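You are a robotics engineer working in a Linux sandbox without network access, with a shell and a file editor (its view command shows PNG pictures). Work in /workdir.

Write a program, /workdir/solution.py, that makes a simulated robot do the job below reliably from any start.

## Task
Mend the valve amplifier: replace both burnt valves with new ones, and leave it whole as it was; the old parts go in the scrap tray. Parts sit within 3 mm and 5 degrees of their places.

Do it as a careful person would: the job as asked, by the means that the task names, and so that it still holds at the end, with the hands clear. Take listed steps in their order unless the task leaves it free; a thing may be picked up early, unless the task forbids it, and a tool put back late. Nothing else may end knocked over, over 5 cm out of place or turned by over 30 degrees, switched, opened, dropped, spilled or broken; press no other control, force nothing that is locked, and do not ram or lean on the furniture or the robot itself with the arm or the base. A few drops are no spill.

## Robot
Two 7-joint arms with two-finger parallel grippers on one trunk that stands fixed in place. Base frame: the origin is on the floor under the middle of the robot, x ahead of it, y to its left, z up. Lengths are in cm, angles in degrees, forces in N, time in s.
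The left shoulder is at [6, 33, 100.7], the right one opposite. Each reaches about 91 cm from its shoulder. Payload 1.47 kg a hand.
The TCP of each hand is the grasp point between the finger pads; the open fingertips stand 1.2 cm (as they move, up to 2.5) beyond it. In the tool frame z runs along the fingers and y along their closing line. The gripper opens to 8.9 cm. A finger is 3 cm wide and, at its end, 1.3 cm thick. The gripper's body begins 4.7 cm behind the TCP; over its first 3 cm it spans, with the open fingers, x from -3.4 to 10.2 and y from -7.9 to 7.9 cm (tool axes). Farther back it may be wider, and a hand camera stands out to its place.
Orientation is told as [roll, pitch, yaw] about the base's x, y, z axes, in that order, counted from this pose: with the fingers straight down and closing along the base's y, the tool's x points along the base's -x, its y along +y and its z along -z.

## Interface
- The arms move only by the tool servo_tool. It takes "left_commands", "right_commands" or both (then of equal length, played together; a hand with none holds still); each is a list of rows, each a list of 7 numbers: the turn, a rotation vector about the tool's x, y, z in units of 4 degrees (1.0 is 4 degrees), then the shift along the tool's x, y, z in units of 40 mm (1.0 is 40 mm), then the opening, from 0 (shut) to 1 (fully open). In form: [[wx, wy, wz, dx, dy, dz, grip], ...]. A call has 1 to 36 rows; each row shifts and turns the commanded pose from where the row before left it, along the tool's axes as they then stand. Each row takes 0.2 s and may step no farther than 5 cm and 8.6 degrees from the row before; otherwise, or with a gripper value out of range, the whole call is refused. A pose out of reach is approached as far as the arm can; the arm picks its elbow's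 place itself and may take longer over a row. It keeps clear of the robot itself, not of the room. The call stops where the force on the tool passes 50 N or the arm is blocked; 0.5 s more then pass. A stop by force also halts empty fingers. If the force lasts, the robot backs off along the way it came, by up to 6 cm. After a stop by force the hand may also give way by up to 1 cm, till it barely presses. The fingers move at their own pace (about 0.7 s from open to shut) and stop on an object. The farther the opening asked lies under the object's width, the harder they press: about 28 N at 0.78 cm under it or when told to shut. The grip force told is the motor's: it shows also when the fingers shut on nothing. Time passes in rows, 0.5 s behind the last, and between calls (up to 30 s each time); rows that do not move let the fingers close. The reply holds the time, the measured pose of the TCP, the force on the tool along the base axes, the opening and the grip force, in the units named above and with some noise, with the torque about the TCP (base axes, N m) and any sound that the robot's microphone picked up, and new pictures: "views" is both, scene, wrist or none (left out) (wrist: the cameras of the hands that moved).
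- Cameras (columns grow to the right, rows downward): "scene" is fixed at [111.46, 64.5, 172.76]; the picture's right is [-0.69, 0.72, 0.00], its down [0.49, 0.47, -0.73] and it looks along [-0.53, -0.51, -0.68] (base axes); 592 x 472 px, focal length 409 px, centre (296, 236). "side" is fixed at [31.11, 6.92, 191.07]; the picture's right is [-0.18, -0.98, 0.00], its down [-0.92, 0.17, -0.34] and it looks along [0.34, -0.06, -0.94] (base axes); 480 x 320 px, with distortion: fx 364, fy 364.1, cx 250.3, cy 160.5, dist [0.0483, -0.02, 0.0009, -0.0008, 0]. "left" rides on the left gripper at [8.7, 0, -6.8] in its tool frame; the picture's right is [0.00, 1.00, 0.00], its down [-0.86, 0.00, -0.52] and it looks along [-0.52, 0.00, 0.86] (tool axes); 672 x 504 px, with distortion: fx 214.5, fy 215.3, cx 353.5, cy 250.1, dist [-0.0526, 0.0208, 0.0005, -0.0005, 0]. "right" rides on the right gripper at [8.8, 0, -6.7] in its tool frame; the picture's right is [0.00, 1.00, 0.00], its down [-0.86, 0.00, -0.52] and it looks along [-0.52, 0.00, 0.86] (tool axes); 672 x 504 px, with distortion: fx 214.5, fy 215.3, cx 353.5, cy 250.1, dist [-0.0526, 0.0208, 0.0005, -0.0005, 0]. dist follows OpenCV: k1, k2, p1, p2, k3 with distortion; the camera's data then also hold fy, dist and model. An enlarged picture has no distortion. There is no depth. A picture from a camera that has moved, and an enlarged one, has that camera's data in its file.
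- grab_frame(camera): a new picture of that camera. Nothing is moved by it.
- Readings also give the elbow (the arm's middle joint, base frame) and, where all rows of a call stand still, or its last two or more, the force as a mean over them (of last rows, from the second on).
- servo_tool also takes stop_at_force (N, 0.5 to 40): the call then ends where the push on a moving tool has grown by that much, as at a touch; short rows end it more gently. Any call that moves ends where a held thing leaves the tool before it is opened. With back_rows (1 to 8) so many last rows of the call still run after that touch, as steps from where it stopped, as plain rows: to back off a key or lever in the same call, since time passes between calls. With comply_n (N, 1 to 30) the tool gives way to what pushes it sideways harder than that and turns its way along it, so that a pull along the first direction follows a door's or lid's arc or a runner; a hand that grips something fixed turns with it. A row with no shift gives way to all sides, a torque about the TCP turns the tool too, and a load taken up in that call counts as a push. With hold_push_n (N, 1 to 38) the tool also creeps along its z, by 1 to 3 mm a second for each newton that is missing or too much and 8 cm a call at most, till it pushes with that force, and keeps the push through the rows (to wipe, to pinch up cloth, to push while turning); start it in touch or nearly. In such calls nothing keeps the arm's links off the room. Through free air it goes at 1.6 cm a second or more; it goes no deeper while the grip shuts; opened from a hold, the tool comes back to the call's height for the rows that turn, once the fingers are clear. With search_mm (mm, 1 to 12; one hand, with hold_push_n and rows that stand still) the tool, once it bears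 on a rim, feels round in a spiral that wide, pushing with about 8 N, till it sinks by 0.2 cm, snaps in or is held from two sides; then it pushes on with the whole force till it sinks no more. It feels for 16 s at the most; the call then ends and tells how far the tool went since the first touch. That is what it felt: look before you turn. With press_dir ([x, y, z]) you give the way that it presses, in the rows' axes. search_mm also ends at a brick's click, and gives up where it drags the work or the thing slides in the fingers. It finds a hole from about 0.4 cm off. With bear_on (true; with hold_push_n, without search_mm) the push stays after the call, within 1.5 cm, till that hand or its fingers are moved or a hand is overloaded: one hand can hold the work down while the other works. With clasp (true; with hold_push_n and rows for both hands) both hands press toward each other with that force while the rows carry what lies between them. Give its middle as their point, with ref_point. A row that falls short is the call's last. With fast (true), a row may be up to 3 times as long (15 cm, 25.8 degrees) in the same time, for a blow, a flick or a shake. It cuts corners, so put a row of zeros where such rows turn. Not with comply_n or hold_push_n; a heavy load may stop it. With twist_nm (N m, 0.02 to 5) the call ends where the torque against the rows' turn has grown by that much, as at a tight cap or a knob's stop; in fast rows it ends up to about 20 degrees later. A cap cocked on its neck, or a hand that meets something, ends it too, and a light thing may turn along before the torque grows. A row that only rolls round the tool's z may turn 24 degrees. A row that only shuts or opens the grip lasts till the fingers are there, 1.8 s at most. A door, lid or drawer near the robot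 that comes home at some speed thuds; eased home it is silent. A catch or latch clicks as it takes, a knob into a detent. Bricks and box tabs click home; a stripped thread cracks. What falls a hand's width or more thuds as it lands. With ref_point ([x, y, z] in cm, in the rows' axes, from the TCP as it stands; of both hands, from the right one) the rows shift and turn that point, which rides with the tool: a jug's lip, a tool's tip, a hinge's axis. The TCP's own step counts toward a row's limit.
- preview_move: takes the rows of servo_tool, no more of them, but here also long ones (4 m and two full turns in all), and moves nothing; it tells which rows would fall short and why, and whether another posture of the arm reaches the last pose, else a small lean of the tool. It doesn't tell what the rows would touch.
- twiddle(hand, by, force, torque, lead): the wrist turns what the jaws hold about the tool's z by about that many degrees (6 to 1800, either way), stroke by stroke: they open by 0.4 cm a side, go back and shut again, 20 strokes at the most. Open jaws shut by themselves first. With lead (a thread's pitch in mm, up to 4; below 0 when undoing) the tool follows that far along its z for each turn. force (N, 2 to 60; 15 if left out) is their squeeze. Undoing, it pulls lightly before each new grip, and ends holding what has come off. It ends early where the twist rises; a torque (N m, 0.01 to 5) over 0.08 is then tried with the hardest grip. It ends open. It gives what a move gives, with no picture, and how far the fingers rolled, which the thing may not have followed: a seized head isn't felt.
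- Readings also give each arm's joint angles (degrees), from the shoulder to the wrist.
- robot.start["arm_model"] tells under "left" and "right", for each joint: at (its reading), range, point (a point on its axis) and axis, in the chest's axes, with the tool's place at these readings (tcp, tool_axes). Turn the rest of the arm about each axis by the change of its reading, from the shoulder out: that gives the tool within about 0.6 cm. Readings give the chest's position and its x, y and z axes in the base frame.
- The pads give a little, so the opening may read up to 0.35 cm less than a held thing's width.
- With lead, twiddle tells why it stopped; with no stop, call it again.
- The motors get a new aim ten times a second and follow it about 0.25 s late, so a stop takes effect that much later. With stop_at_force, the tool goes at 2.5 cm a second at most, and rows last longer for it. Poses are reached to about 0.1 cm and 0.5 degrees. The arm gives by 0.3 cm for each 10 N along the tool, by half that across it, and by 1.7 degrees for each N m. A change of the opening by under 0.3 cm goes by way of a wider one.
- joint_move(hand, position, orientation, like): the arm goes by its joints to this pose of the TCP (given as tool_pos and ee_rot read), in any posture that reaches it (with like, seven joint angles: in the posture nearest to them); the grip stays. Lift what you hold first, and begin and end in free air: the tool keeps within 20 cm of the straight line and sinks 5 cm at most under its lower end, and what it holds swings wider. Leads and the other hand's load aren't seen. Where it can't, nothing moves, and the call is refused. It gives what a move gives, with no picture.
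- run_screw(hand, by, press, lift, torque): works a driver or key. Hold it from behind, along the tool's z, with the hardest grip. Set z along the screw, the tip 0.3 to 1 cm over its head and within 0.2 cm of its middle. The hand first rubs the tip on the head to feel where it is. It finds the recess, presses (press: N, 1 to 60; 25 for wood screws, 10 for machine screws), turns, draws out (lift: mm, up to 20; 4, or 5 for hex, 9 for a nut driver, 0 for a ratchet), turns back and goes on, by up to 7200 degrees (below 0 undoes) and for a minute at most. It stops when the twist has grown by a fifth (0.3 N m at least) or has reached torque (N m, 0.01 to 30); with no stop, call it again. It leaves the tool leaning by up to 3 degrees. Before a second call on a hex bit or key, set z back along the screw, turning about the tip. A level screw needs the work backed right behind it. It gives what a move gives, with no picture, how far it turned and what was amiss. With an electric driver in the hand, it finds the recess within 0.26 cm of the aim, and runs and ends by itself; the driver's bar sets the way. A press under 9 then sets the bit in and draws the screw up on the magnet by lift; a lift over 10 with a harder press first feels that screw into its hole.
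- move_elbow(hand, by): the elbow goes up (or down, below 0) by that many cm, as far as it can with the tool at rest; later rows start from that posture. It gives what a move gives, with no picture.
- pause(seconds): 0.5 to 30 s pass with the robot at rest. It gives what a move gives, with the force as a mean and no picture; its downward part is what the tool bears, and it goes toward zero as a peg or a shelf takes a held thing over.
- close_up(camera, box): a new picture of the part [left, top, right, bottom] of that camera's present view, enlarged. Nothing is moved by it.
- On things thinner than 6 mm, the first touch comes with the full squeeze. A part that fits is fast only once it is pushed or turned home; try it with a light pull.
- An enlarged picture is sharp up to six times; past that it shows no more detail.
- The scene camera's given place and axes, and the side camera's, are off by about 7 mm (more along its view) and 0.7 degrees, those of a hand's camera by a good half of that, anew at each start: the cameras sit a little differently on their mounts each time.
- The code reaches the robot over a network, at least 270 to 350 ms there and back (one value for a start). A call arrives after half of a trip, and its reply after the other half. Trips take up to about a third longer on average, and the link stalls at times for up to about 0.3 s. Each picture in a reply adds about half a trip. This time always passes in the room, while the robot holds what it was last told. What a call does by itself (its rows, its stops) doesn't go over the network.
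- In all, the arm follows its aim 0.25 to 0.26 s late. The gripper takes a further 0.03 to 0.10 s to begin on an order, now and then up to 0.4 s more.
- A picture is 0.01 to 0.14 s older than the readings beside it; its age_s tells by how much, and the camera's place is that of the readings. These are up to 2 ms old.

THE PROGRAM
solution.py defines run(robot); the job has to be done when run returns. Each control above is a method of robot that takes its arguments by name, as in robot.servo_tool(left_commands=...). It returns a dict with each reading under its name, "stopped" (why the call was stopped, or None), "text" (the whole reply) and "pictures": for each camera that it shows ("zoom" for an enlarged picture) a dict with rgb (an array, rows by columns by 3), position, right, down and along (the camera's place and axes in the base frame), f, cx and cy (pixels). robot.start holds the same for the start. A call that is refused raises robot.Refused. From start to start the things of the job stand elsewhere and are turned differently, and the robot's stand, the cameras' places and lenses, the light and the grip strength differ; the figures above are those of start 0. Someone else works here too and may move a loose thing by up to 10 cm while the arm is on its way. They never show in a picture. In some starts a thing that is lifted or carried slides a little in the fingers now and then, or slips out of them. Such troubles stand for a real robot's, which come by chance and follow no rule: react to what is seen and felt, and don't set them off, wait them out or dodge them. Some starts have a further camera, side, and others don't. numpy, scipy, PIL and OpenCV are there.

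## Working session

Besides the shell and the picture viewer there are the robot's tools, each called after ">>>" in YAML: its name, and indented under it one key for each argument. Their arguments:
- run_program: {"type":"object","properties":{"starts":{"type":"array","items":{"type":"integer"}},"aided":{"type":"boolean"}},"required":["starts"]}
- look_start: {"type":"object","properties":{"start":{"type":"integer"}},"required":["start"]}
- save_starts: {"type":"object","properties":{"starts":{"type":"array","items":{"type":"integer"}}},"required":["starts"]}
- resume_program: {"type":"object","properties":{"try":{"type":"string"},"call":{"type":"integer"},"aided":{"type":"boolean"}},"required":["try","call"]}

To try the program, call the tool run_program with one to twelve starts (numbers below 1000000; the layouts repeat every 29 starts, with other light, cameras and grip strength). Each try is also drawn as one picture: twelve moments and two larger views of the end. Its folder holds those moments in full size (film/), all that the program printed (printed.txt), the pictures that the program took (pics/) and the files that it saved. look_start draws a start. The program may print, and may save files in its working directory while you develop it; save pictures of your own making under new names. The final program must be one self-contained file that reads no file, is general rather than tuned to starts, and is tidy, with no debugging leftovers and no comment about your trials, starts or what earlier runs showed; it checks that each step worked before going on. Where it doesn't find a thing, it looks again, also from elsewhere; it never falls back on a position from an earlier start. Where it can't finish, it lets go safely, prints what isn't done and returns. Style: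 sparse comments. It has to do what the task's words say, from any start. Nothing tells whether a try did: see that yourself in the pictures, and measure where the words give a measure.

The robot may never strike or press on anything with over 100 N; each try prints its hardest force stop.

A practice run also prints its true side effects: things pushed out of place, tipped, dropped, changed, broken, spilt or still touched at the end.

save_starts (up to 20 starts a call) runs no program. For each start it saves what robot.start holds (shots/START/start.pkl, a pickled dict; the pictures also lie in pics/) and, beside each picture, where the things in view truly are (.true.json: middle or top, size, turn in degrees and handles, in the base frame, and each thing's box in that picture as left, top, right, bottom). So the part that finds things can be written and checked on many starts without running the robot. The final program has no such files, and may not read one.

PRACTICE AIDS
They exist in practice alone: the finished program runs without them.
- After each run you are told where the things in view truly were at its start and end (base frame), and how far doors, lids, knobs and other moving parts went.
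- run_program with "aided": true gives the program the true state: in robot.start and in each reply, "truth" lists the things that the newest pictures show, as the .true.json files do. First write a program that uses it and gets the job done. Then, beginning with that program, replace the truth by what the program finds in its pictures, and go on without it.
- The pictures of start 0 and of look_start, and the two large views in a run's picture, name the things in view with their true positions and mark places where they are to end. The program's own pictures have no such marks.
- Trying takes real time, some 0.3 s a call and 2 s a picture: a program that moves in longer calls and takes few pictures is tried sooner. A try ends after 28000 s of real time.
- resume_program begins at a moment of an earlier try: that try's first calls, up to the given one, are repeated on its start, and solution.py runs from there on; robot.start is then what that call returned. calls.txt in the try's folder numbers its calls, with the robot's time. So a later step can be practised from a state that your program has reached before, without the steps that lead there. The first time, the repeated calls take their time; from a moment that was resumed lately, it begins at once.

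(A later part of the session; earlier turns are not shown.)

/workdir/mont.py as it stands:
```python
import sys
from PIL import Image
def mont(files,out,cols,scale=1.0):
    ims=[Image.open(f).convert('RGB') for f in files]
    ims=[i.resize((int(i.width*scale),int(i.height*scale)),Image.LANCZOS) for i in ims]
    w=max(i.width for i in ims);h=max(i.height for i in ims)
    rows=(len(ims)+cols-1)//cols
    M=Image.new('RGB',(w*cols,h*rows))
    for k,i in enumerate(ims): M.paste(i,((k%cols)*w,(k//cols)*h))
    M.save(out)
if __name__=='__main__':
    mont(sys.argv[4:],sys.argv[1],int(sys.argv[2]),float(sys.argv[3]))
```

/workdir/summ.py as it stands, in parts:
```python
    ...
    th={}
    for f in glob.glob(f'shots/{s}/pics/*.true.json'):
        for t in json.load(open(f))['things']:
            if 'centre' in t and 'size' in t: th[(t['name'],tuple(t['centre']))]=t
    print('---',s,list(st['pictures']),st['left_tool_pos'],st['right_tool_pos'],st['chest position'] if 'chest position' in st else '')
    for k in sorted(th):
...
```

View /workdir/v/m1.png

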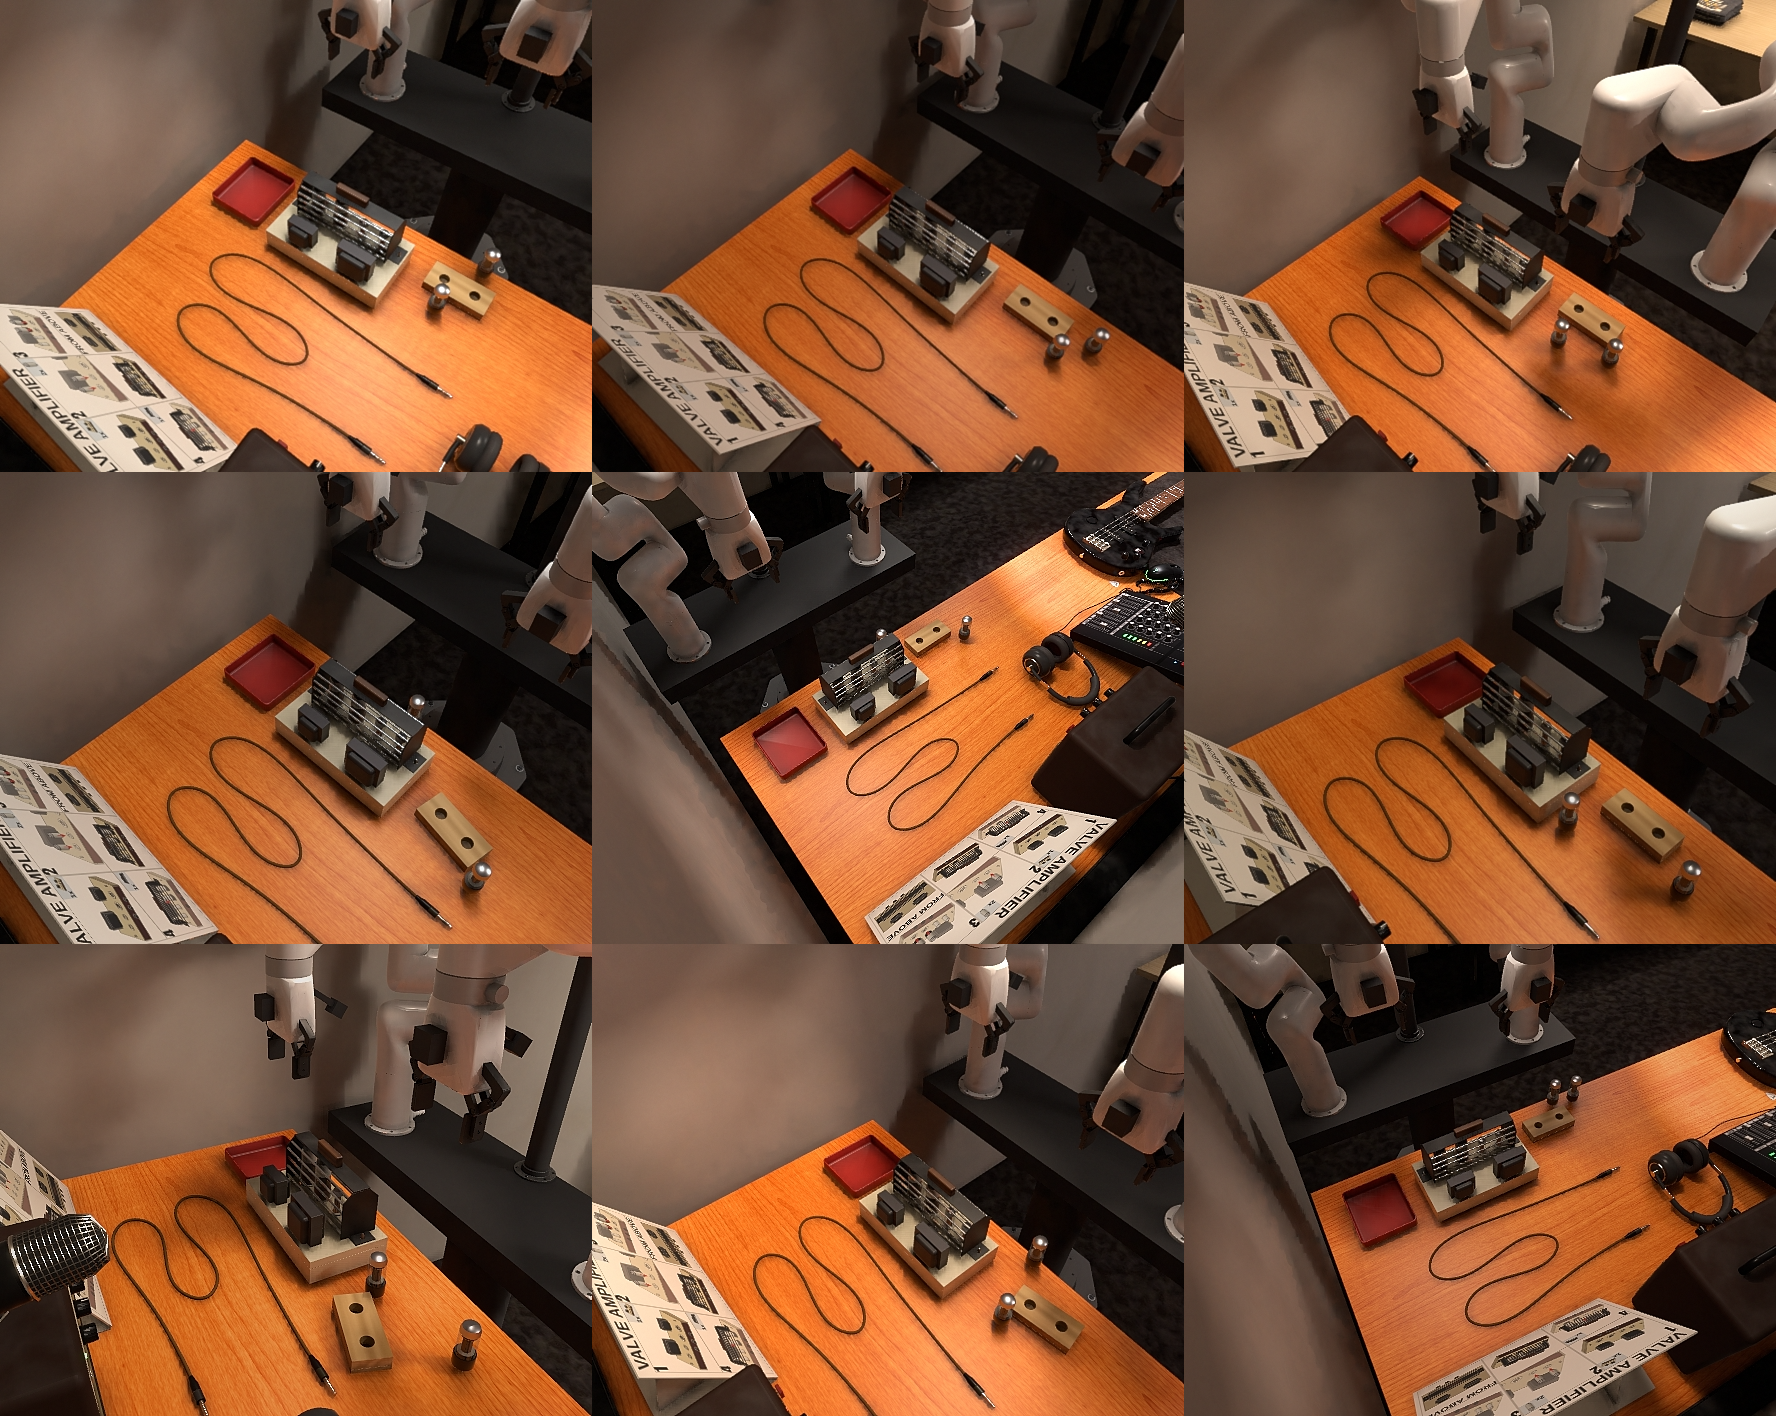

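```bash
cd /workdir; cat > solution.py <<'E'
import numpy as np
def run(robot):
    r=robot.close_up(camera='side',box=[185,0,330,95]); print(r['text']); print({k:v for k,v in r['pictures']['zoom'].items() if k!='rgb'}, r['pictures']['zoom']['rgb'].shape)
    robot.close_up(camera='side',box=[210,150,320,235])
    robot.close_up(camera='side',box=[140,160,220,220])
    robot.close_up(camera='scene',box=[200,210,320,320])
    robot.close_up(camera='scene',box=[265,280,365,360])
    robot.close_up(camera='right',box=[345,220,495,330])
    robot.close_up(camera='scene',box=[0,270,130,400])
E
```

```text
(no output)
```

>>> run_program:
  starts: [0]
  aided: true

```text
start 0: the program ran to its end; ended at 4 s after 7 calls; force stops 0; side effects: none; picture: runs/003_start0/film.png
truly, at the start (base frame, cm): valve cage middle [56.6, -2.0, 86.2], turned -90.0 degrees; small valve middle [56.6, 6.1, 83.0], turned -90.0 degrees; small valve middle [56.6, 1.4, 83.0], turned -90.0 degrees; power valve middle [62.2, 29.2, 79.5], turned 70.0 degrees; power valve middle [65.0, 18.0, 76.6], turned 95.0 degrees; burnt valve middle [56.6, -4.0, 83.9], turned -90.0 degrees; burnt valve middle [56.6, -9.5, 83.9], turned -90.0 degrees; scrap tray top [58.0, -26.5, 75.4], turned -90.0 degrees; valve amplifier treble knob middle [51.5, -8.2, 77.6], turned to 150.0 degrees (shut 0.0, open 300.0); valve amplifier bass knob middle [51.5, -4.1, 77.6], turned to 150.0 degrees (shut 0.0, open 300.0); valve amplifier gain knob middle [51.5, 0.1, 77.6], turned to 150.0 degrees (shut 0.0, open 300.0); valve amplifier middle [59.8, -2.0, 80.8], turned -90.0 degrees; scrap tray middle [58.0, -26.5, 76.5], turned -90.0 degrees
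truly, at the end (base frame, cm): valve cage middle [56.6, -2.0, 86.2], turned -90.0 degrees; small valve middle [56.6, 6.1, 83.0], turned -90.0 degrees; small valve middle [56.6, 1.4, 83.0], turned -90.0 degrees; power valve middle [62.2, 29.2, 79.5], turned 70.0 degrees; power valve middle [65.0, 18.0, 76.6], turned 95.0 degrees; burnt valve middle [56.6, -4.0, 83.9], turned -90.0 degrees; burnt valve middle [56.6, -9.5, 83.9], turned -90.0 degrees; scrap tray top [58.0, -26.5, 75.4], turned -90.0 degrees; valve amplifier treble knob middle [51.5, -8.2, 77.6], turned to 150.0 degrees (shut 0.0, open 300.0); valve amplifier bass knob middle [51.5, -4.1, 77.6], turned to 150.0 degrees (shut 0.0, open 300.0); valve amplifier gain knob middle [51.5, 0.1, 77.6], turned to 150.0 degrees (shut 0.0, open 300.0); valve amplifier middle [59.8, -2.0, 80.8], turned -90.0 degrees; scrap tray middle [58.0, -26.5, 76.5], turned -90.0 degrees
truly, parts that move: valve amplifier treble knob turns from 0 (shut) to 300 (open) degrees: 150 at the start, 150 to 150 on the way, 150 at the end; valve amplifier bass knob turns from 0 (shut) to 300 (open) degrees: 150 at the start, 150 to 150 on the way, 150 at the end; valve amplifier gain knob turns from 0 (shut) to 300 (open) degrees: 150 at the start, 150 to 150 on the way, 150 at the end
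3.32 times; it has an f, cx and cy of its own
{'position': array([ 31.11,   6.92, 191.07]), 'right': array([-0.1839, -0.9829,  0.    ]), 'down': array([-0.9237,  0.1728, -0.342 ]), 'along': array([ 0.3362, -0.0629, -0.9397]), 'f': 1208.9, 'cx': 216.0, 'cy': 532.9, 'age_s': 0.021} (320, 480, 3)
```

```bash
cd /workdir; ls runs/003_start0 runs/003_start0/pics; cat runs/003_start0/calls.txt; python3 mont.py v/m1.png 3 1 runs/003_start0/pics/00[1-7]*.png
```

```text
runs/003_start0:
calls.txt
film
film.png
pics
printed.txt
solution.py

runs/003_start0/pics:
000_left.json
000_left.png
000_right.json
000_right.png
000_scene.json
000_scene.png
000_side.json
000_side.png
001_zoom.json
001_zoom.png
002_zoom.json
002_zoom.png
003_zoom.json
003_zoom.png
004_zoom.json
004_zoom.png
005_zoom.json
005_zoom.png
006_zoom.json
006_zoom.png
007_zoom.json
007_zoom.png
1 0.2 s close_up
2 0.7 s close_up
3 1.2 s close_up
4 1.7 s close_up
5 2.2 s close_up
6 2.7 s close_up
7 3.2 s close_up
```

View /workdir/v/m1.png

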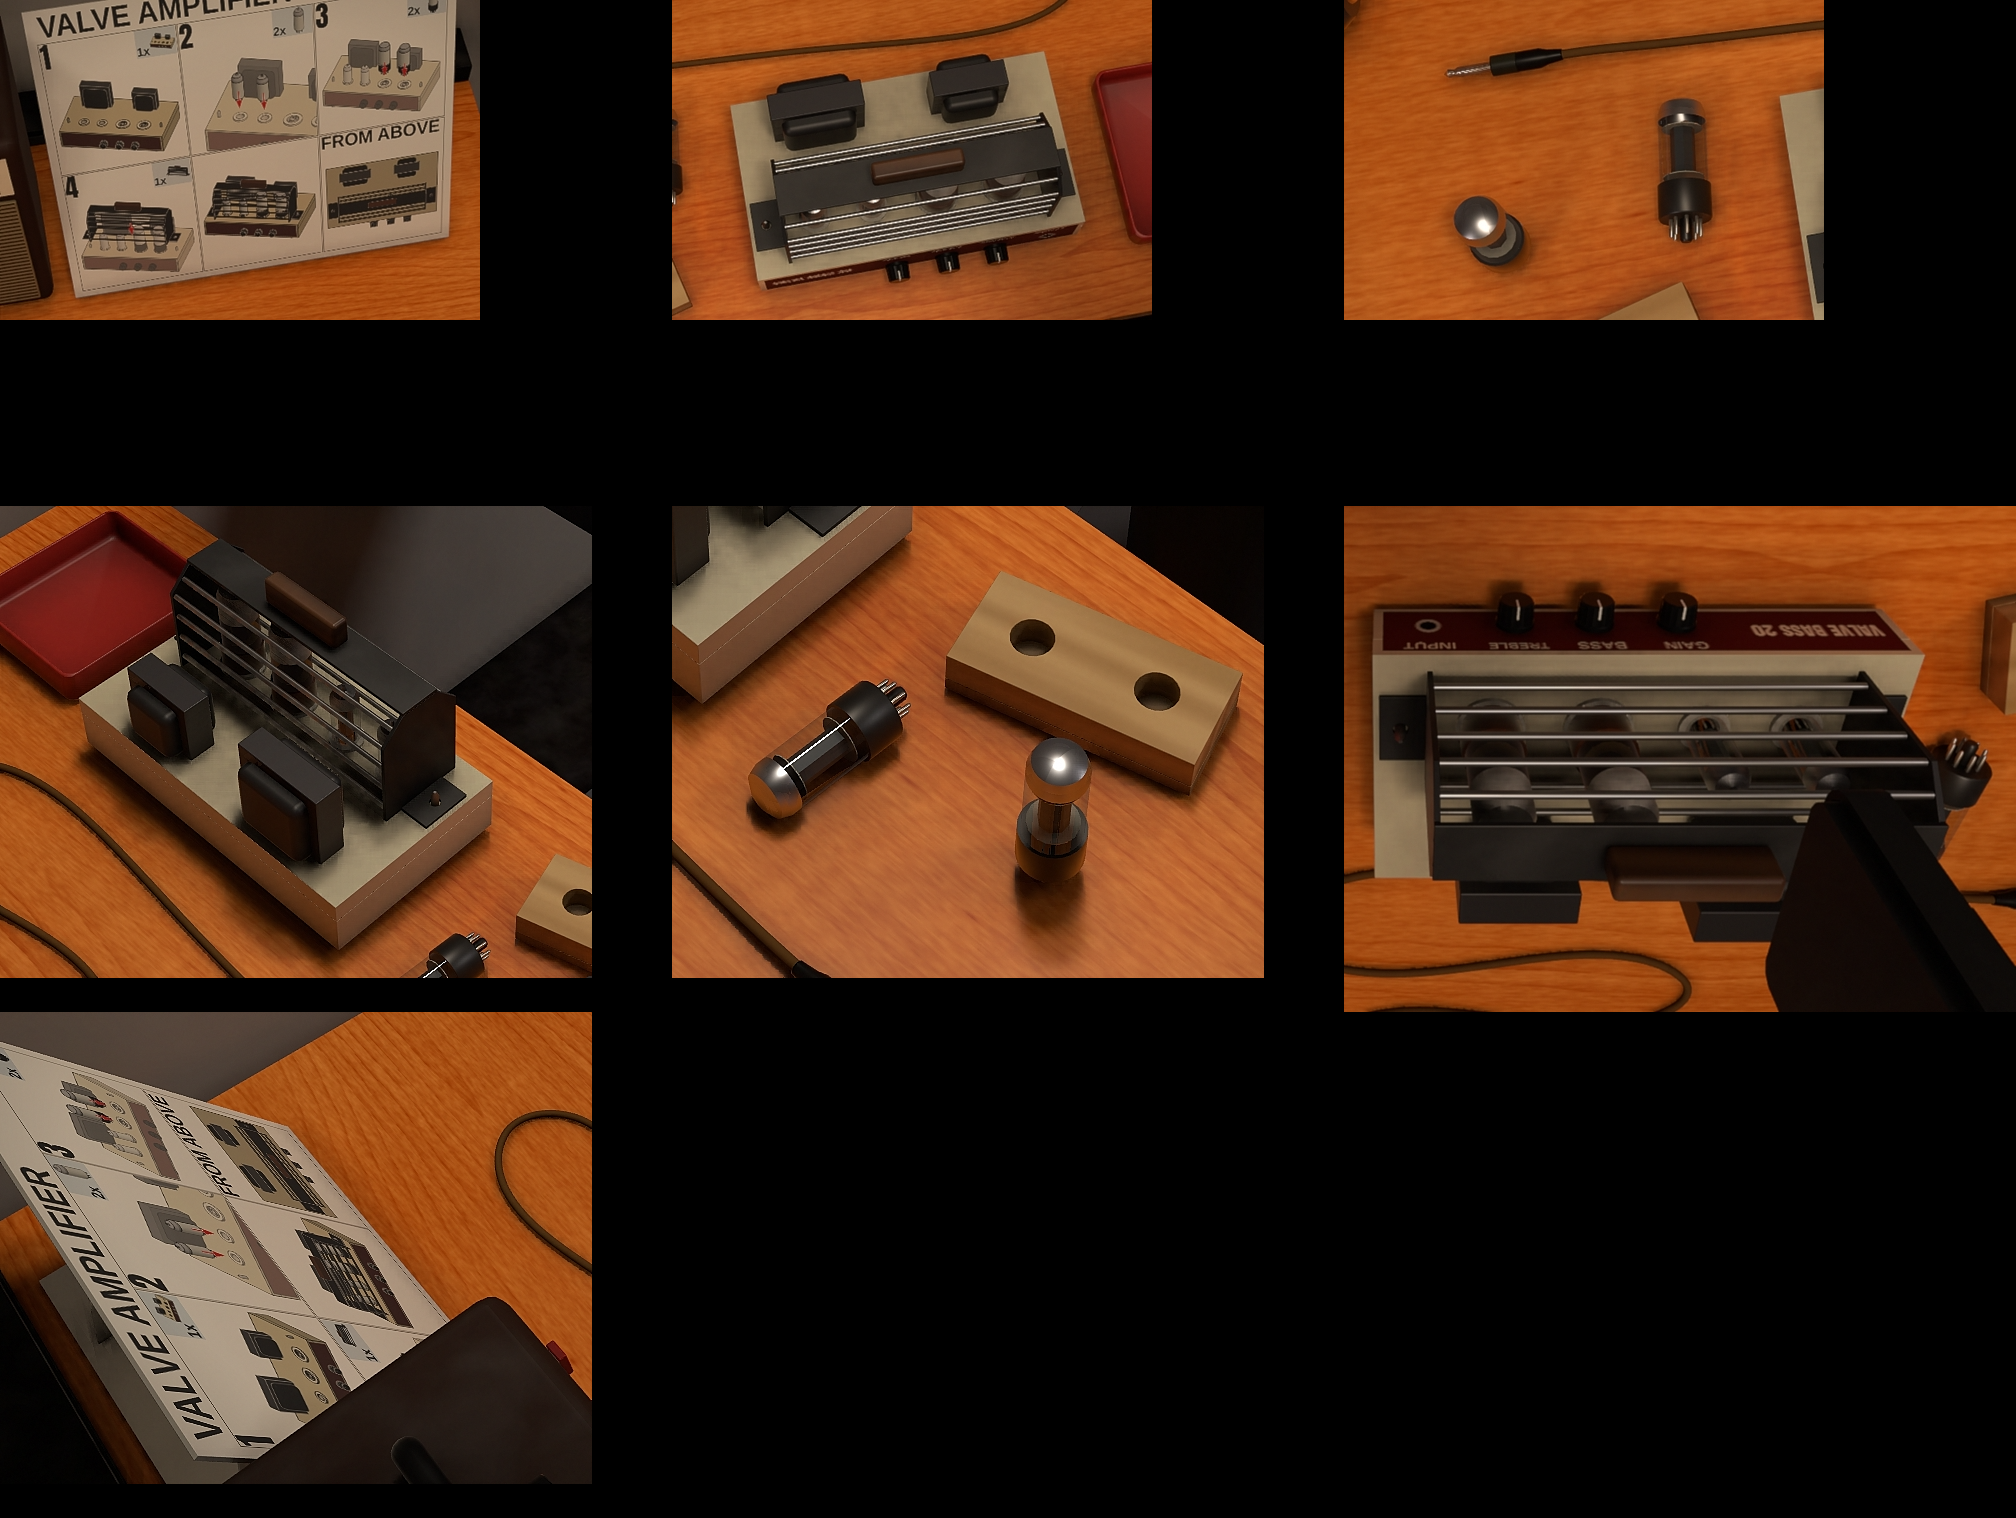

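```bash
cd /workdir; grep -A12 -e "^--- 22 " summ.txt | head -9; cat > util.py <<'E'
import numpy as np, cv2, json, pickle, glob
from PIL import Image
def load(path):
    p=json.load(open(path.replace('.png','.json')))
    p={k:(np.array(v) if isinstance(v,list) else v) for k,v in p.items()}
    p['rgb']=np.array(Image.open(path).convert('RGB'))
    return p
def proj(p,X):
    X=np.asarray(X,float)-p['position']
    z=X@np.asarray(p['along']); x=X@np.asarray(p['right'])/z; y=X@np.asarray(p['down'])/z
    if 'dist' in p:
        k1,k2,p1,p2,k3=p['dist']; r2=x*x+y*y; g=1+k1*r2+k2*r2*r2+k3*r2**3
        x,y=x*g+2*p1*x*y+p2*(r2+2*x*x), y*g+p1*(r2+2*y*y)+2*p2*x*y
    return np.stack([p['cx']+p['f']*x,p['cy']+p.get('fy',p['f'])*y],-1)
def ortho(p,x0,x1,y0,y1,z,s):
    xs=np.arange(x1,x0,-1/s); ys=np.arange(y1,y0,-1/s)
    X,Y=np.meshgrid(xs,ys,indexing='ij')
    uv=proj(p,np.stack([X,Y,np.full_like(X,z)],-1)).astype(np.float32)
    return cv2.remap(p['rgb'],uv[...,0],uv[...,1],cv2.INTER_CUBIC)
def tile(ims,cols,out):
    w=max(i.shape[1] for i in ims);h=max(i.shape[0] for i in ims)
    rows=(len(ims)+cols-1)//cols
    M=np.zeros((h*rows,w*cols,3),np.uint8)
    for k,i in enumerate(ims):
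        if i.ndim==2: i=np.dstack([i]*3)
        M[(k//cols)*h:(k//cols)*h+i.shape[0],(k%cols)*w:(k%cols)*w+i.shape[1]]=i
    Image.fromarray(M).save(out)
def truth(s):
    th={}
    for f in glob.glob(f'shots/{s}/pics/*.true.json'):
        for t in json.load(open(f))['things']:
            if 'centre' in t and 'size' in t: th[(t['name'],tuple(t['centre']))]=t
    return [th[k] for k in sorted(th)]
E
python3 - <<'E'
from util import *
ims=[]
for s in [0,4,14,22,23,24,27,1,7]:
    p=load(f'shots/{s}/pics/000_side.png')
    o=ortho(p,15,105,-55,75,75,5).copy()
    for x in range(20,105,10):
        cv2.line(o,(0,(105-x)*5),(8,(105-x)*5),(0,255,0)); cv2.putText(o,str(x),(10,(105-x)*5+4),0,0.35,(0,255,0))
    for y in range(-50,75,10):
        cv2.line(o,((75-y)*5,442),((75-y)*5,450),(0,255,0)); cv2.putText(o,str(y),((75-y)*5-8,438),0,0.35,(0,255,0))
    cv2.putText(o,str(s),(600,20),0,0.7,(0,255,255))
    ims.append(o)
tile(ims,3,'v/m1.png')
E
```

```text
--- 22 ['scene', 'right', 'left', 'side'] [35.2, 17.16, 111.91] [34.94, -17.68, 112.5] [-0.01, 0.01, 100.69]
    burnt valve [61.6, -14.5, 83.9] [3.2, 3.2, 9.0] -90.0 0
    burnt valve [61.6, -9.0, 83.9] [3.2, 3.2, 9.0] -90.0 0
    power valve [53.3, 23.5, 79.5] [3.2, 3.2, 9.0] -47.0 0
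    power valve [73.3, 27.5, 79.5] [3.2, 3.2, 9.0] -35.0 0
    small valve [61.6, -3.6, 83.0] [2.1, 2.0, 5.7] -90.0 0
    small valve [61.6, 1.1, 83.0] [2.1, 2.0, 5.7] -90.0 0
    valve cage [61.6, -7.0, 86.2] [26.4, 6.8, 11.5] -90.0 0
--- 23 ['scene', 'right', 'left', 'side'] [44.31, 13.41, 106.26] [37.03, -27.75, 112.32] [0.0, 0.01, 100.68]
```

View /workdir/v/m1.png

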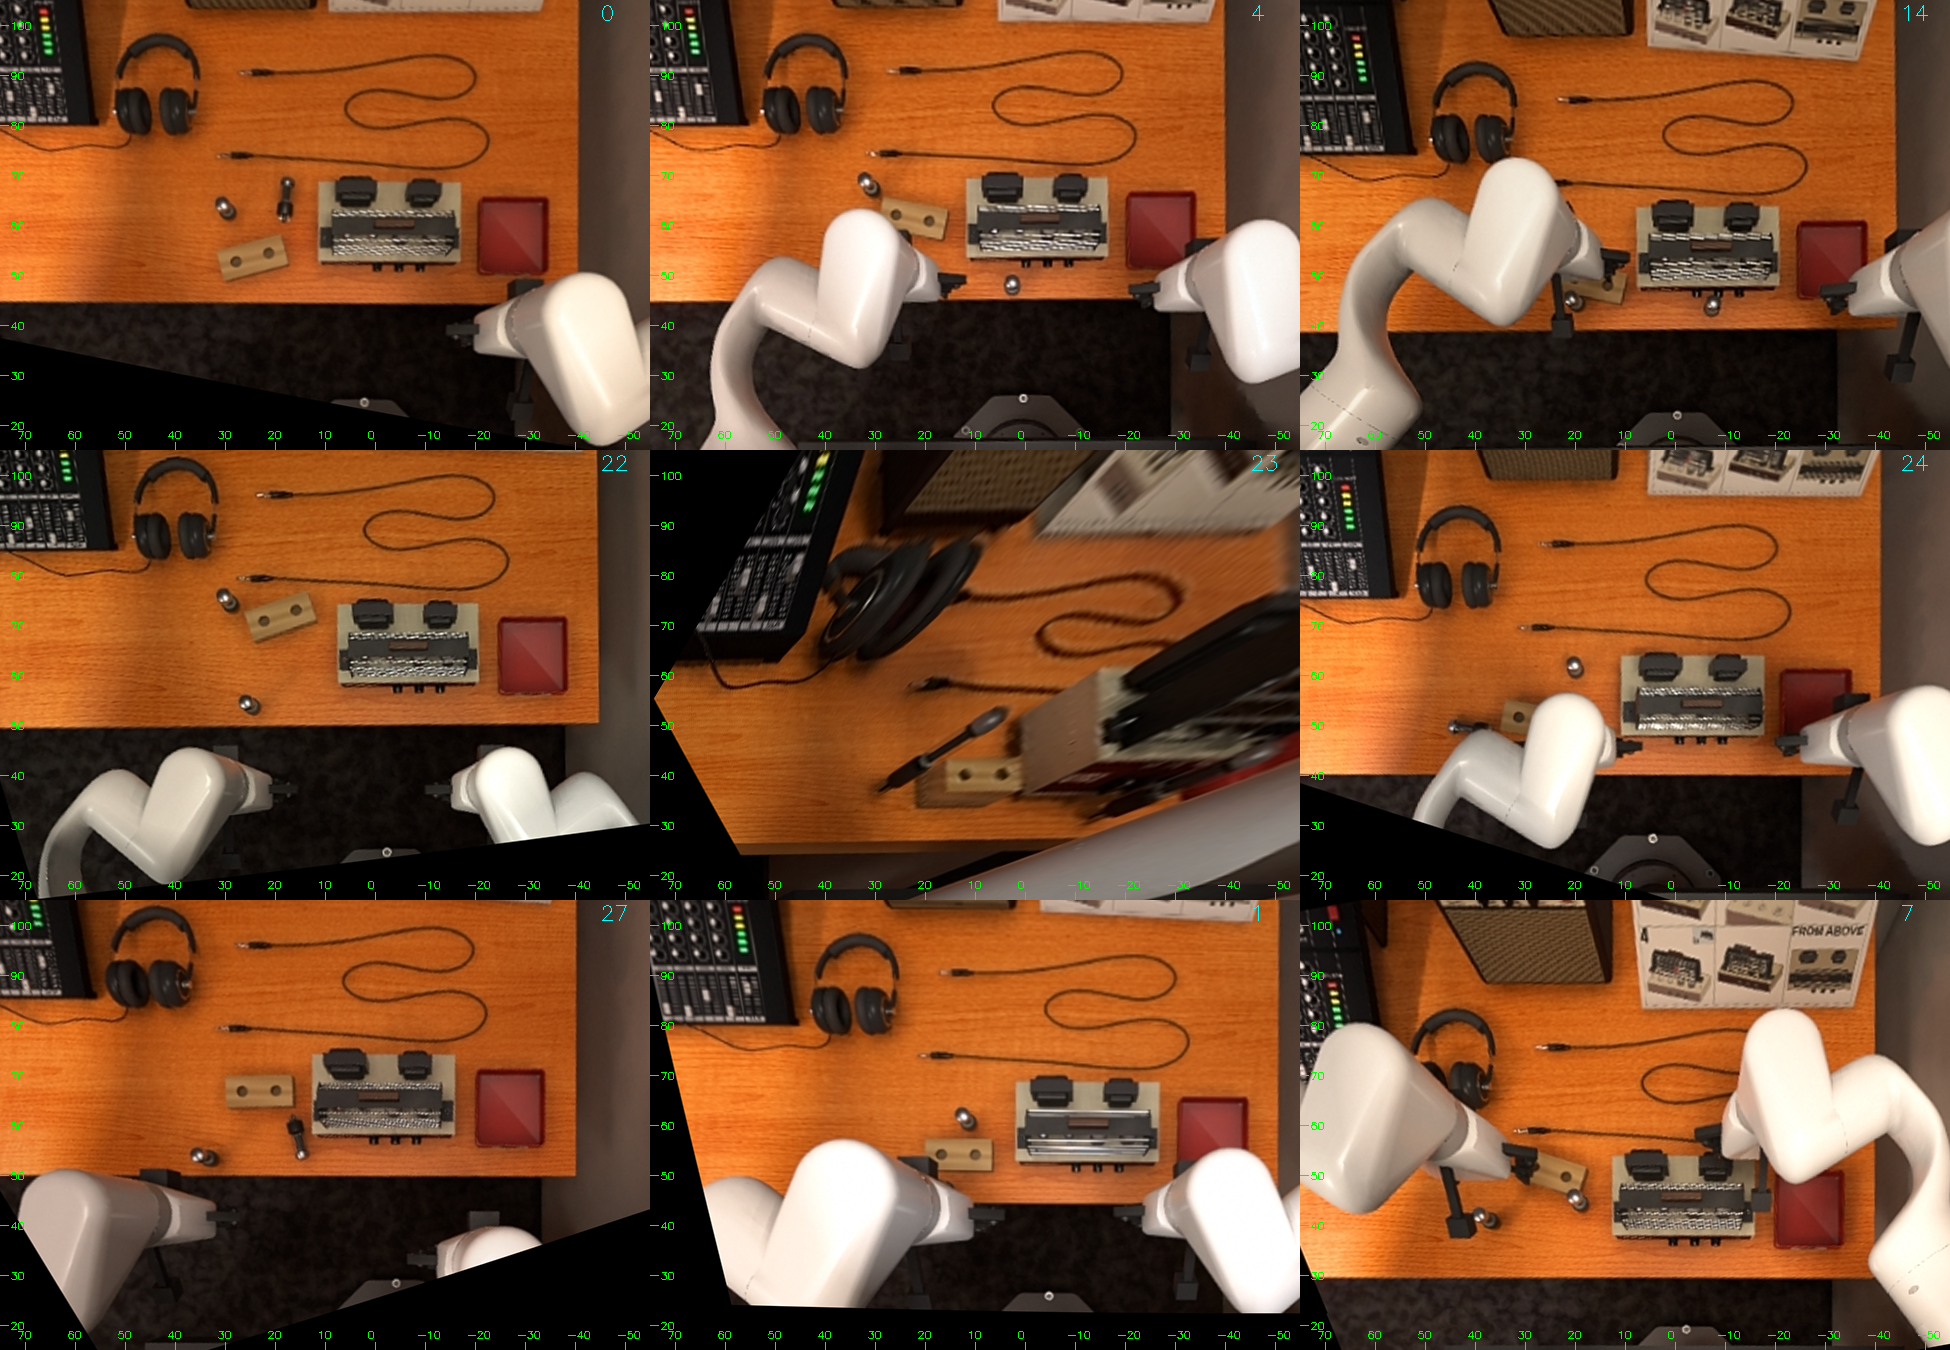

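```bash
cd /workdir; cat >> util.py <<'E'
from scipy.spatial.transform import Rotation as Rot
R0=np.diag([-1.,1,-1])
def rot(e): return Rot.from_euler('xyz',e,degrees=True).as_matrix()@R0
np.set_printoptions(precision=2,suppress=True,linewidth=160)
E
python3 - <<'E'
from util import *
for s in range(40):
    st=pickle.load(open(f'shots/{s}/start.pkl','rb'))
    o=f'{s:2d} '
    for h in ['left','right']:
        p=st['pictures'][h]; R=rot(st[h+'_ee_rot']); t=np.array(st[h+'_tool_pos'])
        o+=f"{R.T@(p['position']-t)} al{R.T@p['along']} "
        if h=='right': o+=f"r{R.T@p['right']} f{p['f']} {p['rgb'].shape[:2]} {p.get('model')} "
    p=st['pictures']['scene']; o+=f" | sc {p['position'].round(0)} f{p['f']:.0f}"
    p=st['pictures']['side']; o+=f" | sd {p['position'].round(0)} f{p['f']:.0f}"
    print(o)
E
```

```text
 0 [ 8.58 -0.05 -6.69] al[-0.52 -0.    0.86] [ 8.7  -0.1  -6.55] al[-0.52 -0.    0.86] r[0. 1. 0.] f214.5 (504, 672) radial  | sc [111.  64. 173.] f409 | sd [ 31.   7. 191.] f364
 1 [ 8.57  0.03 -6.72] al[-0.52  0.    0.86] [ 8.59  0.02 -6.66] al[-0.52  0.    0.86] r[ 0.  1. -0.] f214.5 (504, 672) radial  | sc [113.  17. 166.] f508 | sd [ 34. -11. 178.] f330
 2 [ 8.6  0.1 -6.7] al[-0.52 -0.    0.86] [ 8.61  0.1  -6.61] al[-0.52 -0.    0.86] r[0. 1. 0.] f214.5 (504, 672) radial  | sc [110.  29. 172.] f521 | sd [ 37. -18. 183.] f373
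 3 [ 8.76 -0.01 -6.68] al[-0.52 -0.    0.86] [ 8.79 -0.05 -6.62] al[-0.52 -0.    0.86] r[-0.  1.  0.] f214.5 (504, 672) radial  | sc [ 95.  36. 163.] f466 | sd [ 18.  -5. 179.] f334
 4 [ 8.61  0.1  -6.67] al[-0.52 -0.    0.86] [ 8.61  0.14 -6.64] al[-0.52 -0.    0.86] r[-0.  1.  0.] f214.5 (504, 672) radial  | sc [110.  31. 171.] f568 | sd [ 31.   3. 186.] f309
 5 [ 8.56  0.07 -6.7 ] al[-0.52 -0.    0.86] [ 8.58  0.06 -6.67] al[-0.52 -0.    0.86] r[-0.  1. -0.] f214.5 (504, 672) radial  | sc [104. -36. 170.] f417 | sd [ 17.  -4. 218.] f436
 6 [ 8.71 -0.06 -6.71] al[-0.52  0.    0.86] [ 8.72 -0.03 -6.71] al[-0.52  0.    0.86] r[ 0.  1. -0.] f214.5 (504, 672) radial  | sc [101.  44. 158.] f570 | sd [ -5. 101. 135.] f436
 7 [ 8.72  0.01 -6.7 ] al[-0.52 -0.    0.86] [ 8.73  0.03 -6.7 ] al[-0.52 -0.    0.86] r[-0.  1.  0.] f214.5 (504, 672) radial  | sc [ 87.  73. 142.] f579 | sd [ 16.  -5. 181.] f360
 8 [ 8.61  0.08 -6.69] al[-0.52 -0.    0.86] [ 8.62  0.07 -6.69] al[-0.52  0.    0.86] r[0. 1. 0.] f214.5 (504, 672) radial  | sc [100.  42. 162.] f496 | sd [ 18.  71. 120.] f436
 9 [ 8.56  0.04 -6.66] al[-0.52  0.    0.86] [ 8.5   0.   -6.58] al[-0.52  0.    0.86] r[-0.  1. -0.] f214.5 (504, 672) radial  | sc [105. -34. 167.] f441 | sd [ -5. 112. 116.] f436
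10 [ 8.34 -0.09 -6.26] al[-0.52  0.    0.86] [ 8.59 -0.1  -6.65] al[-0.52  0.    0.86] r[ 0.  1. -0.] f214.5 (504, 672) radial  | sc [102.  46. 165.] f548 | sd [ 29.  20. 221.] f436
11 [ 8.73  0.04 -6.7 ] al[-0.52  0.    0.86] [ 8.74  0.06 -6.67] al[-0.52  0.    0.86] r[-0.  1. -0.] f214.5 (504, 672) radial  | sc [113. -26. 169.] f400 | sd [ 37.  -3. 182.] f334
12 [ 8.63 -0.06 -6.71] al[-0.52  0.    0.86] [ 8.67 -0.11 -6.66] al[-0.52  0.    0.86] r[-0.  1. -0.] f214.5 (504, 672) radial  | sc [ -2.   0. 149.] f252 | sd [ 68.   5. 188.] f345
13 [ 8.74  0.   -6.7 ] al[-0.52  0.    0.86] [ 8.72  0.   -6.68] al[-0.52  0.    0.86] r[-0.  1. -0.] f214.5 (504, 672) radial  | sc [107.  69. 145.] f603 | sd [ 27.  -1. 215.] f436
14 [ 8.64  0.06 -6.71] al[-0.52  0.    0.86] [ 8.6   0.1  -6.68] al[-0.52  0.    0.86] r[-0.  1. -0.] f214.5 (504, 672) radial  | sc [108.  22. 167.] f488 | sd [ 24.  -1. 181.] f302
15 [ 8.75  0.07 -6.65] al[-0.52  0.    0.86] [ 8.76  0.07 -6.66] al[-0.52  0.    0.86] r[-0.  1. -0.] f214.5 (504, 672) radial  | sc [107.  17. 165.] f478 | sd [ 23.  68. 124.] f399
16 [ 8.58 -0.04 -6.68] al[-0.52 -0.    0.86] [ 8.57 -0.08 -6.65] al[-0.52 -0.    0.86] r[-0.  1.  0.] f214.5 (504, 672) radial  | sc [104.  39. 155.] f528 | sd [ 21.  -7. 210.] f436
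17 [ 8.56  0.04 -6.63] al[-0.52  0.    0.86] [ 8.53  0.01 -6.64] al[-0.52  0.    0.86] r[0. 1. 0.] f214.5 (504, 672) radial  | sc [101.  45. 163.] f460 | sd [ 22.  -6. 181.] f356
18 [ 8.57 -0.04 -6.71] al[-0.52  0.    0.86] [ 8.58 -0.03 -6.69] al[-0.52  0.    0.86] r[-0.  1. -0.] f214.5 (504, 672) radial  | sc [101.  46. 158.] f454 | sd [-14. 140. 147.] f436
19 [ 8.58  0.08 -6.7 ] al[-0.52 -0.    0.86] [ 8.57  0.08 -6.67] al[-0.52 -0.    0.86] r[-0.  1.  0.] f214.5 (504, 672) radial  | sc [ 98.  95. 165.] f648 | sd [ 16.  12. 213.] f436
20 [ 8.53  0.02 -6.67] al[-0.52  0.    0.86] [ 8.51 -0.02 -6.62] al[-0.52  0.    0.86] r[-0.  1. -0.] f214.5 (504, 672) radial  | sc [113.  49. 162.] f480 | sd [ 29.  -2. 217.] f436
21 [ 8.59 -0.11 -6.67] al[-0.52  0.    0.86] [ 8.6  -0.12 -6.65] al[-0.52  0.    0.86] r[-0.  1. -0.] f214.5 (504, 672) radial  | sc [115.  58. 146.] f563 | sd [ 31.  -7. 221.] f417
22 [ 8.85  0.01 -6.62] al[-0.52  0.    0.86] [ 8.77  0.04 -6.66] al[-0.52  0.    0.86] r[ 0.  1. -0.] f214.5 (504, 672) radial  | sc [120.  47. 155.] f489 | sd [ 30.  -6. 217.] f436
23 [ 8.6   0.04 -6.68] al[-0.52 -0.    0.86] [ 8.56  0.03 -6.68] al[-0.52 -0.    0.86] r[-0.  1.  0.] f214.5 (504, 672) radial  | sc [ 93.  58. 151.] f557 | sd [-17. 113. 115.] f436
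24 [ 8.55 -0.03 -6.68] al[-0.52 -0.    0.86] [ 8.56 -0.07 -6.66] al[-0.52  0.    0.85] r[0. 1. 0.] f214.5 (504, 672) radial  | sc [ 85. -16. 222.] f612 | sd [ 36.  14. 189.] f340
25 [ 8.71 -0.06 -6.69] al[-0.52  0.    0.86] [ 8.74 -0.05 -6.69] al[-0.52  0.    0.86] r[ 0.  1. -0.] f214.5 (504, 672) radial  | sc [106.  36. 162.] f514 | sd [ 14.   4. 221.] f413
26 [ 8.67 -0.09 -6.67] al[-0.52  0.    0.86] [ 8.7  -0.09 -6.67] al[-0.52  0.    0.86] r[ 0.  1. -0.] f214.5 (504, 672) radial  | sc [ 95.  61. 150.] f517 | sd [ -1.  59. 119.] f436
27 [ 8.67 -0.05 -6.69] al[-0.52  0.    0.86] [ 8.7  -0.1  -6.68] al[-0.52 -0.    0.86] r[0. 1. 0.] f214.5 (504, 672) radial  | sc [116.  51. 156.] f520 | sd [ 39. -10. 180.] f344
28 [ 8.72 -0.01 -6.7 ] al[-0.52  0.    0.86] [ 8.75 -0.02 -6.67] al[-0.52 -0.    0.86] r[0. 1. 0.] f214.5 (504, 672) radial  | sc [111. -24. 170.] f428 | sd [-15. 140. 125.] f436
29 [ 8.69 -0.07 -6.69] al[-0.52  0.    0.86] [ 8.7  -0.09 -6.65] al[-0.52  0.    0.86] r[0. 1. 0.] f214.5 (504, 672) radial  | sc [ 97.  70. 143.] f557 | sd [ 20.  73. 119.] f436
30 [ 8.75 -0.05 -6.69] al[-0.52  0.    0.86] [ 8.75 -0.04 -6.64] al[-0.52 -0.    0.86] r[-0.  1. -0.] f214.5 (504, 672) radial  | sc [101.  49. 150.] f498 | sd [ 34. -18. 178.] f344
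31 [ 8.58 -0.08 -6.66] al[-0.52  0.    0.86] [ 8.59 -0.09 -6.65] al[-0.52  0.    0.86] r[-0.  1. -0.] f214.5 (504, 672) radial  | sc [113.  48. 159.] f530 | sd [-40. 118. 146.] f436
32 [ 8.57  0.08 -6.68] al[-0.52 -0.    0.86] [ 8.53  0.05 -6.65] al[-0.52 -0.    0.86] r[-0.  1.  0.] f214.5 (504, 672) radial  | sc [-14. 126. 173.] f648 | sd [ 72.  23. 216.] f436
33 [ 8.56  0.02 -6.69] al[-0.52 -0.    0.86] [ 8.58  0.02 -6.68] al[-0.52 -0.    0.86] r[-0.  1. -0.] f214.5 (504, 672) radial  | sc [109.  51. 160.] f540 | sd [ 32.  -9. 222.] f425
34 [ 8.63  0.08 -6.73] al[-0.52 -0.    0.86] [ 8.59  0.07 -6.68] al[-0.52 -0.    0.86] r[0. 1. 0.] f214.5 (504, 672) radial  | sc [104.  38. 170.] f588 | sd [ 24.   9. 220.] f404
35 [ 8.62  0.08 -6.69] al[-0.52  0.    0.86] [ 8.57  0.06 -6.67] al[-0.52  0.    0.86] r[-0.  1. -0.] f214.5 (504, 672) radial  | sc [104. -28. 168.] f434 | sd [ 24.   9. 217.] f436
36 [ 8.61  0.05 -6.71] al[-0.52  0.    0.86] [ 8.38  0.02 -6.34] al[-0.52  0.    0.86] r[0. 1. 0.] f214.5 (504, 672) radial  | sc [100.  64. 142.] f557 | sd [ 19. -18. 180.] f383
37 [ 8.69  0.07 -6.69] al[-0.52 -0.    0.86] [ 8.68  0.11 -6.68] al[-0.52 -0.    0.86] r[-0.  1.  0.] f214.5 (504, 672) radial  | sc [ 12.  58. 139.] f648 | sd [ 29.  -6. 180.] f340
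38 [ 8.74 -0.02 -6.72] al[-0.52  0.    0.86] [ 8.74 -0.06 -6.68] al[-0.52  0.    0.86] r[ 0.  1. -0.] f214.5 (504, 672) radial  | sc [107. -34. 165.] f445 | sd [  6. 107. 147.] f436
39 [ 8.68 -0.03 -6.72] al[-0.52  0.    0.86] [ 8.7  -0.08 -6.65] al[-0.52  0.    0.86] r[ 0.  1. -0.] f214.5 (504, 672) radial  | sc [107.  29. 171.] f534 | sd [ 17.  80. 128.] f429
```

```bash
cd /workdir; mkdir -p src; cat > src/x0.py <<'E'
import numpy as np, cv2, pickle, os
from scipy.spatial.transform import Rotation as Rot
np.set_printoptions(precision=2,suppress=True,linewidth=160)
R0=np.diag([-1.,1,-1])
def rot(r=0,p=0,y=0): return Rot.from_euler('xyz',[r,p,y],degrees=True).as_matrix()@R0
def proj(p,X):
    X=np.asarray(X,float)-p['position']
    z=X@np.asarray(p['along']); x=X@np.asarray(p['right'])/z; y=X@np.asarray(p['down'])/z
    if 'dist' in p:
        k1,k2,p1,p2,k3=p['dist']; r2=x*x+y*y; g=1+k1*r2+k2*r2*r2+k3*r2**3
        x,y=x*g+2*p1*x*y+p2*(r2+2*x*x), y*g+p1*(r2+2*y*y)+2*p2*x*y
    return np.stack([p['cx']+p['f']*x,p['cy']+p.get('fy',p['f'])*y],-1)
class W:
    def __init__(s,robot):
        s.r=robot; s.last=robot.start; s.n=0
        s.g={h:min(1,s.last[h+'_grip_width']/8.88) if s.last[h+'_grasp_force']<1 else 0 for h in ('left','right')}
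        s.cam={}
    def call(s,name,**k):
        r=getattr(s.r,name)(**k); s.n+=1
        if 'left_tool_pos' in r or 'right_tool_pos' in r: s.last={**s.last,**r}
        return r
    def pose(s,h): return np.array(s.last[h+'_tool_pos'],float),rot(*s.last[h+'_ee_rot'])
    def rows(s,h,p,R,step=4.,turn=8.,g=None):
        p0,Ra=s.pose(h); p=p0 if p is None else np.array(p,float); R=Ra if R is None else R
        w=Rot.from_matrix(Ra.T@R).as_rotvec()
        n=int(max(1,np.ceil(np.linalg.norm(p-p0)/step),np.ceil(np.degrees(np.linalg.norm(w))/turn)))
        out=[]
        for i in range(n):
            Ri=Ra@Rot.from_rotvec(w*i/n).as_matrix()
            out.append([*map(float,np.degrees(w)/n/4),*map(float,Ri.T@(p-p0)/n/4),s.g[h]])
        return out
    def rep(s,h,tag,r):
        L=s.last
        print(s.n,tag,h,'t',L['time_s'],'p',L[h+'_tool_pos'],L[h+'_ee_rot'],'F',L[h+'_contact_force'],'T',L[h+'_ft_torque'],'w',L[h+'_grip_width'],L[h+'_grasp_force'],'J',L[h+'_joint angles'],'STOP' if r['stopped'] else '',r['stopped'] or '', [l for l in r['text'].split('\n') if not l.startswith(('left_','right_','time_s','chest'))])
    def move(s,h,p=None,R=None,step=4.,turn=8.,hold=0,**k):
        rows=s.rows(h,p,R,step,turn)+[[0,0,0,0,0,0,s.g[h]]]*hold
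        for i in range(0,len(rows),36):
            r=s.call('servo_tool',**{h+'_commands':rows[i:i+36]},**k)
            s.rep(h,f'move{np.array(p) if p is not None else ""}',r)
            if r['stopped']: break
        return r
    def grip(s,h,w):
        s.g[h]=float(np.clip(w/8.9,0,1))
        r=s.call('servo_tool',**{h+'_commands':[[0,0,0,0,0,0,s.g[h]]]}); s.rep(h,'grip',r); return r
    def grab(s,c):
        r=s.call('grab_frame',camera=c); s.cam[c]=r['pictures'][c]; print(s.n,'grab',c); return r
    def zoom(s,c,X,half):
        p=s.cam[c]; u,v=proj(p,X); d=np.dot(np.array(X)-p['position'],p['along']); k=half/d*p['f']
        H,Wd=p['rgb'].shape[:2]
        box=[int(max(0,u-k*Wd/H)),int(max(0,v-k)),int(min(Wd,u+k*Wd/H)),int(min(H,v+k))]
        r=s.call('close_up',camera=c,box=box); print(s.n,'zoom',c,box,r['text'][:60]); return r['pictures']['zoom']
def things(r,name): return [t for t in r['truth'] if t['name']==name]
E
cat > src/e1.py <<'E'
def run(robot):
    w=W(robot)
    print(os.getcwd(), type(robot.start['truth']))
    w.move('right',[36,-30,112],rot())
    # look at the lying valve from the pin end
    w.move('left',[50,25,100],rot())
    w.grab('left'); w.zoom('left',[62.2,29.2,79.5],6); w.zoom('left',[65,18,76.6],6)
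    w.move('left',[56.6,-2,104],rot(0,0,-90))
    w.grab('left'); w.zoom('left',[56.6,-2,91],6)
    w.grip('left',5)
    w.move('left',[56.6,-2,95])
    w.grab('left'); w.zoom('left',[56.6,-2,91],5)
    w.move('left',[56.6,-2,92],step=0.5,stop_at_force=5)
    w.grip('left',0)
    w.grab('left'); w.zoom('left',[56.6,-2,91],5)
    w.grab('scene'); w.zoom('scene',[56.6,-2,91],10)
    for z in (92.3,92.6,93,93.5,94,96):
        w.move('left',[56.6,-2,z],step=0.3,hold=3)
    w.move('left',[56.6,-2,104],step=2,hold=3)
    w.grab('left')
    w.move('left',[55,55,104],rot(0,0,-90),step=3,hold=3)
    w.move('left',[55,55,88],step=3,hold=3)
    w.move('left',[55,55,85],step=0.3,stop_at_force=4)
    w.grip('left',5)
    w.move('left',[55,55,100],step=3)
    r=w.grab('left'); print(r['truth'])
    w.move('right',[52,-7,100],rot())
    w.grab('right'); w.zoom('right',[56.6,-7,84],6)
    w.move('right',[56.6,-9.5,94],rot(0,0,90))
    w.grab('right'); w.zoom('right',[56.6,-9.5,84],6)
E
cat src/x0.py src/e1.py > solution.py
```

```text
(no output)
```

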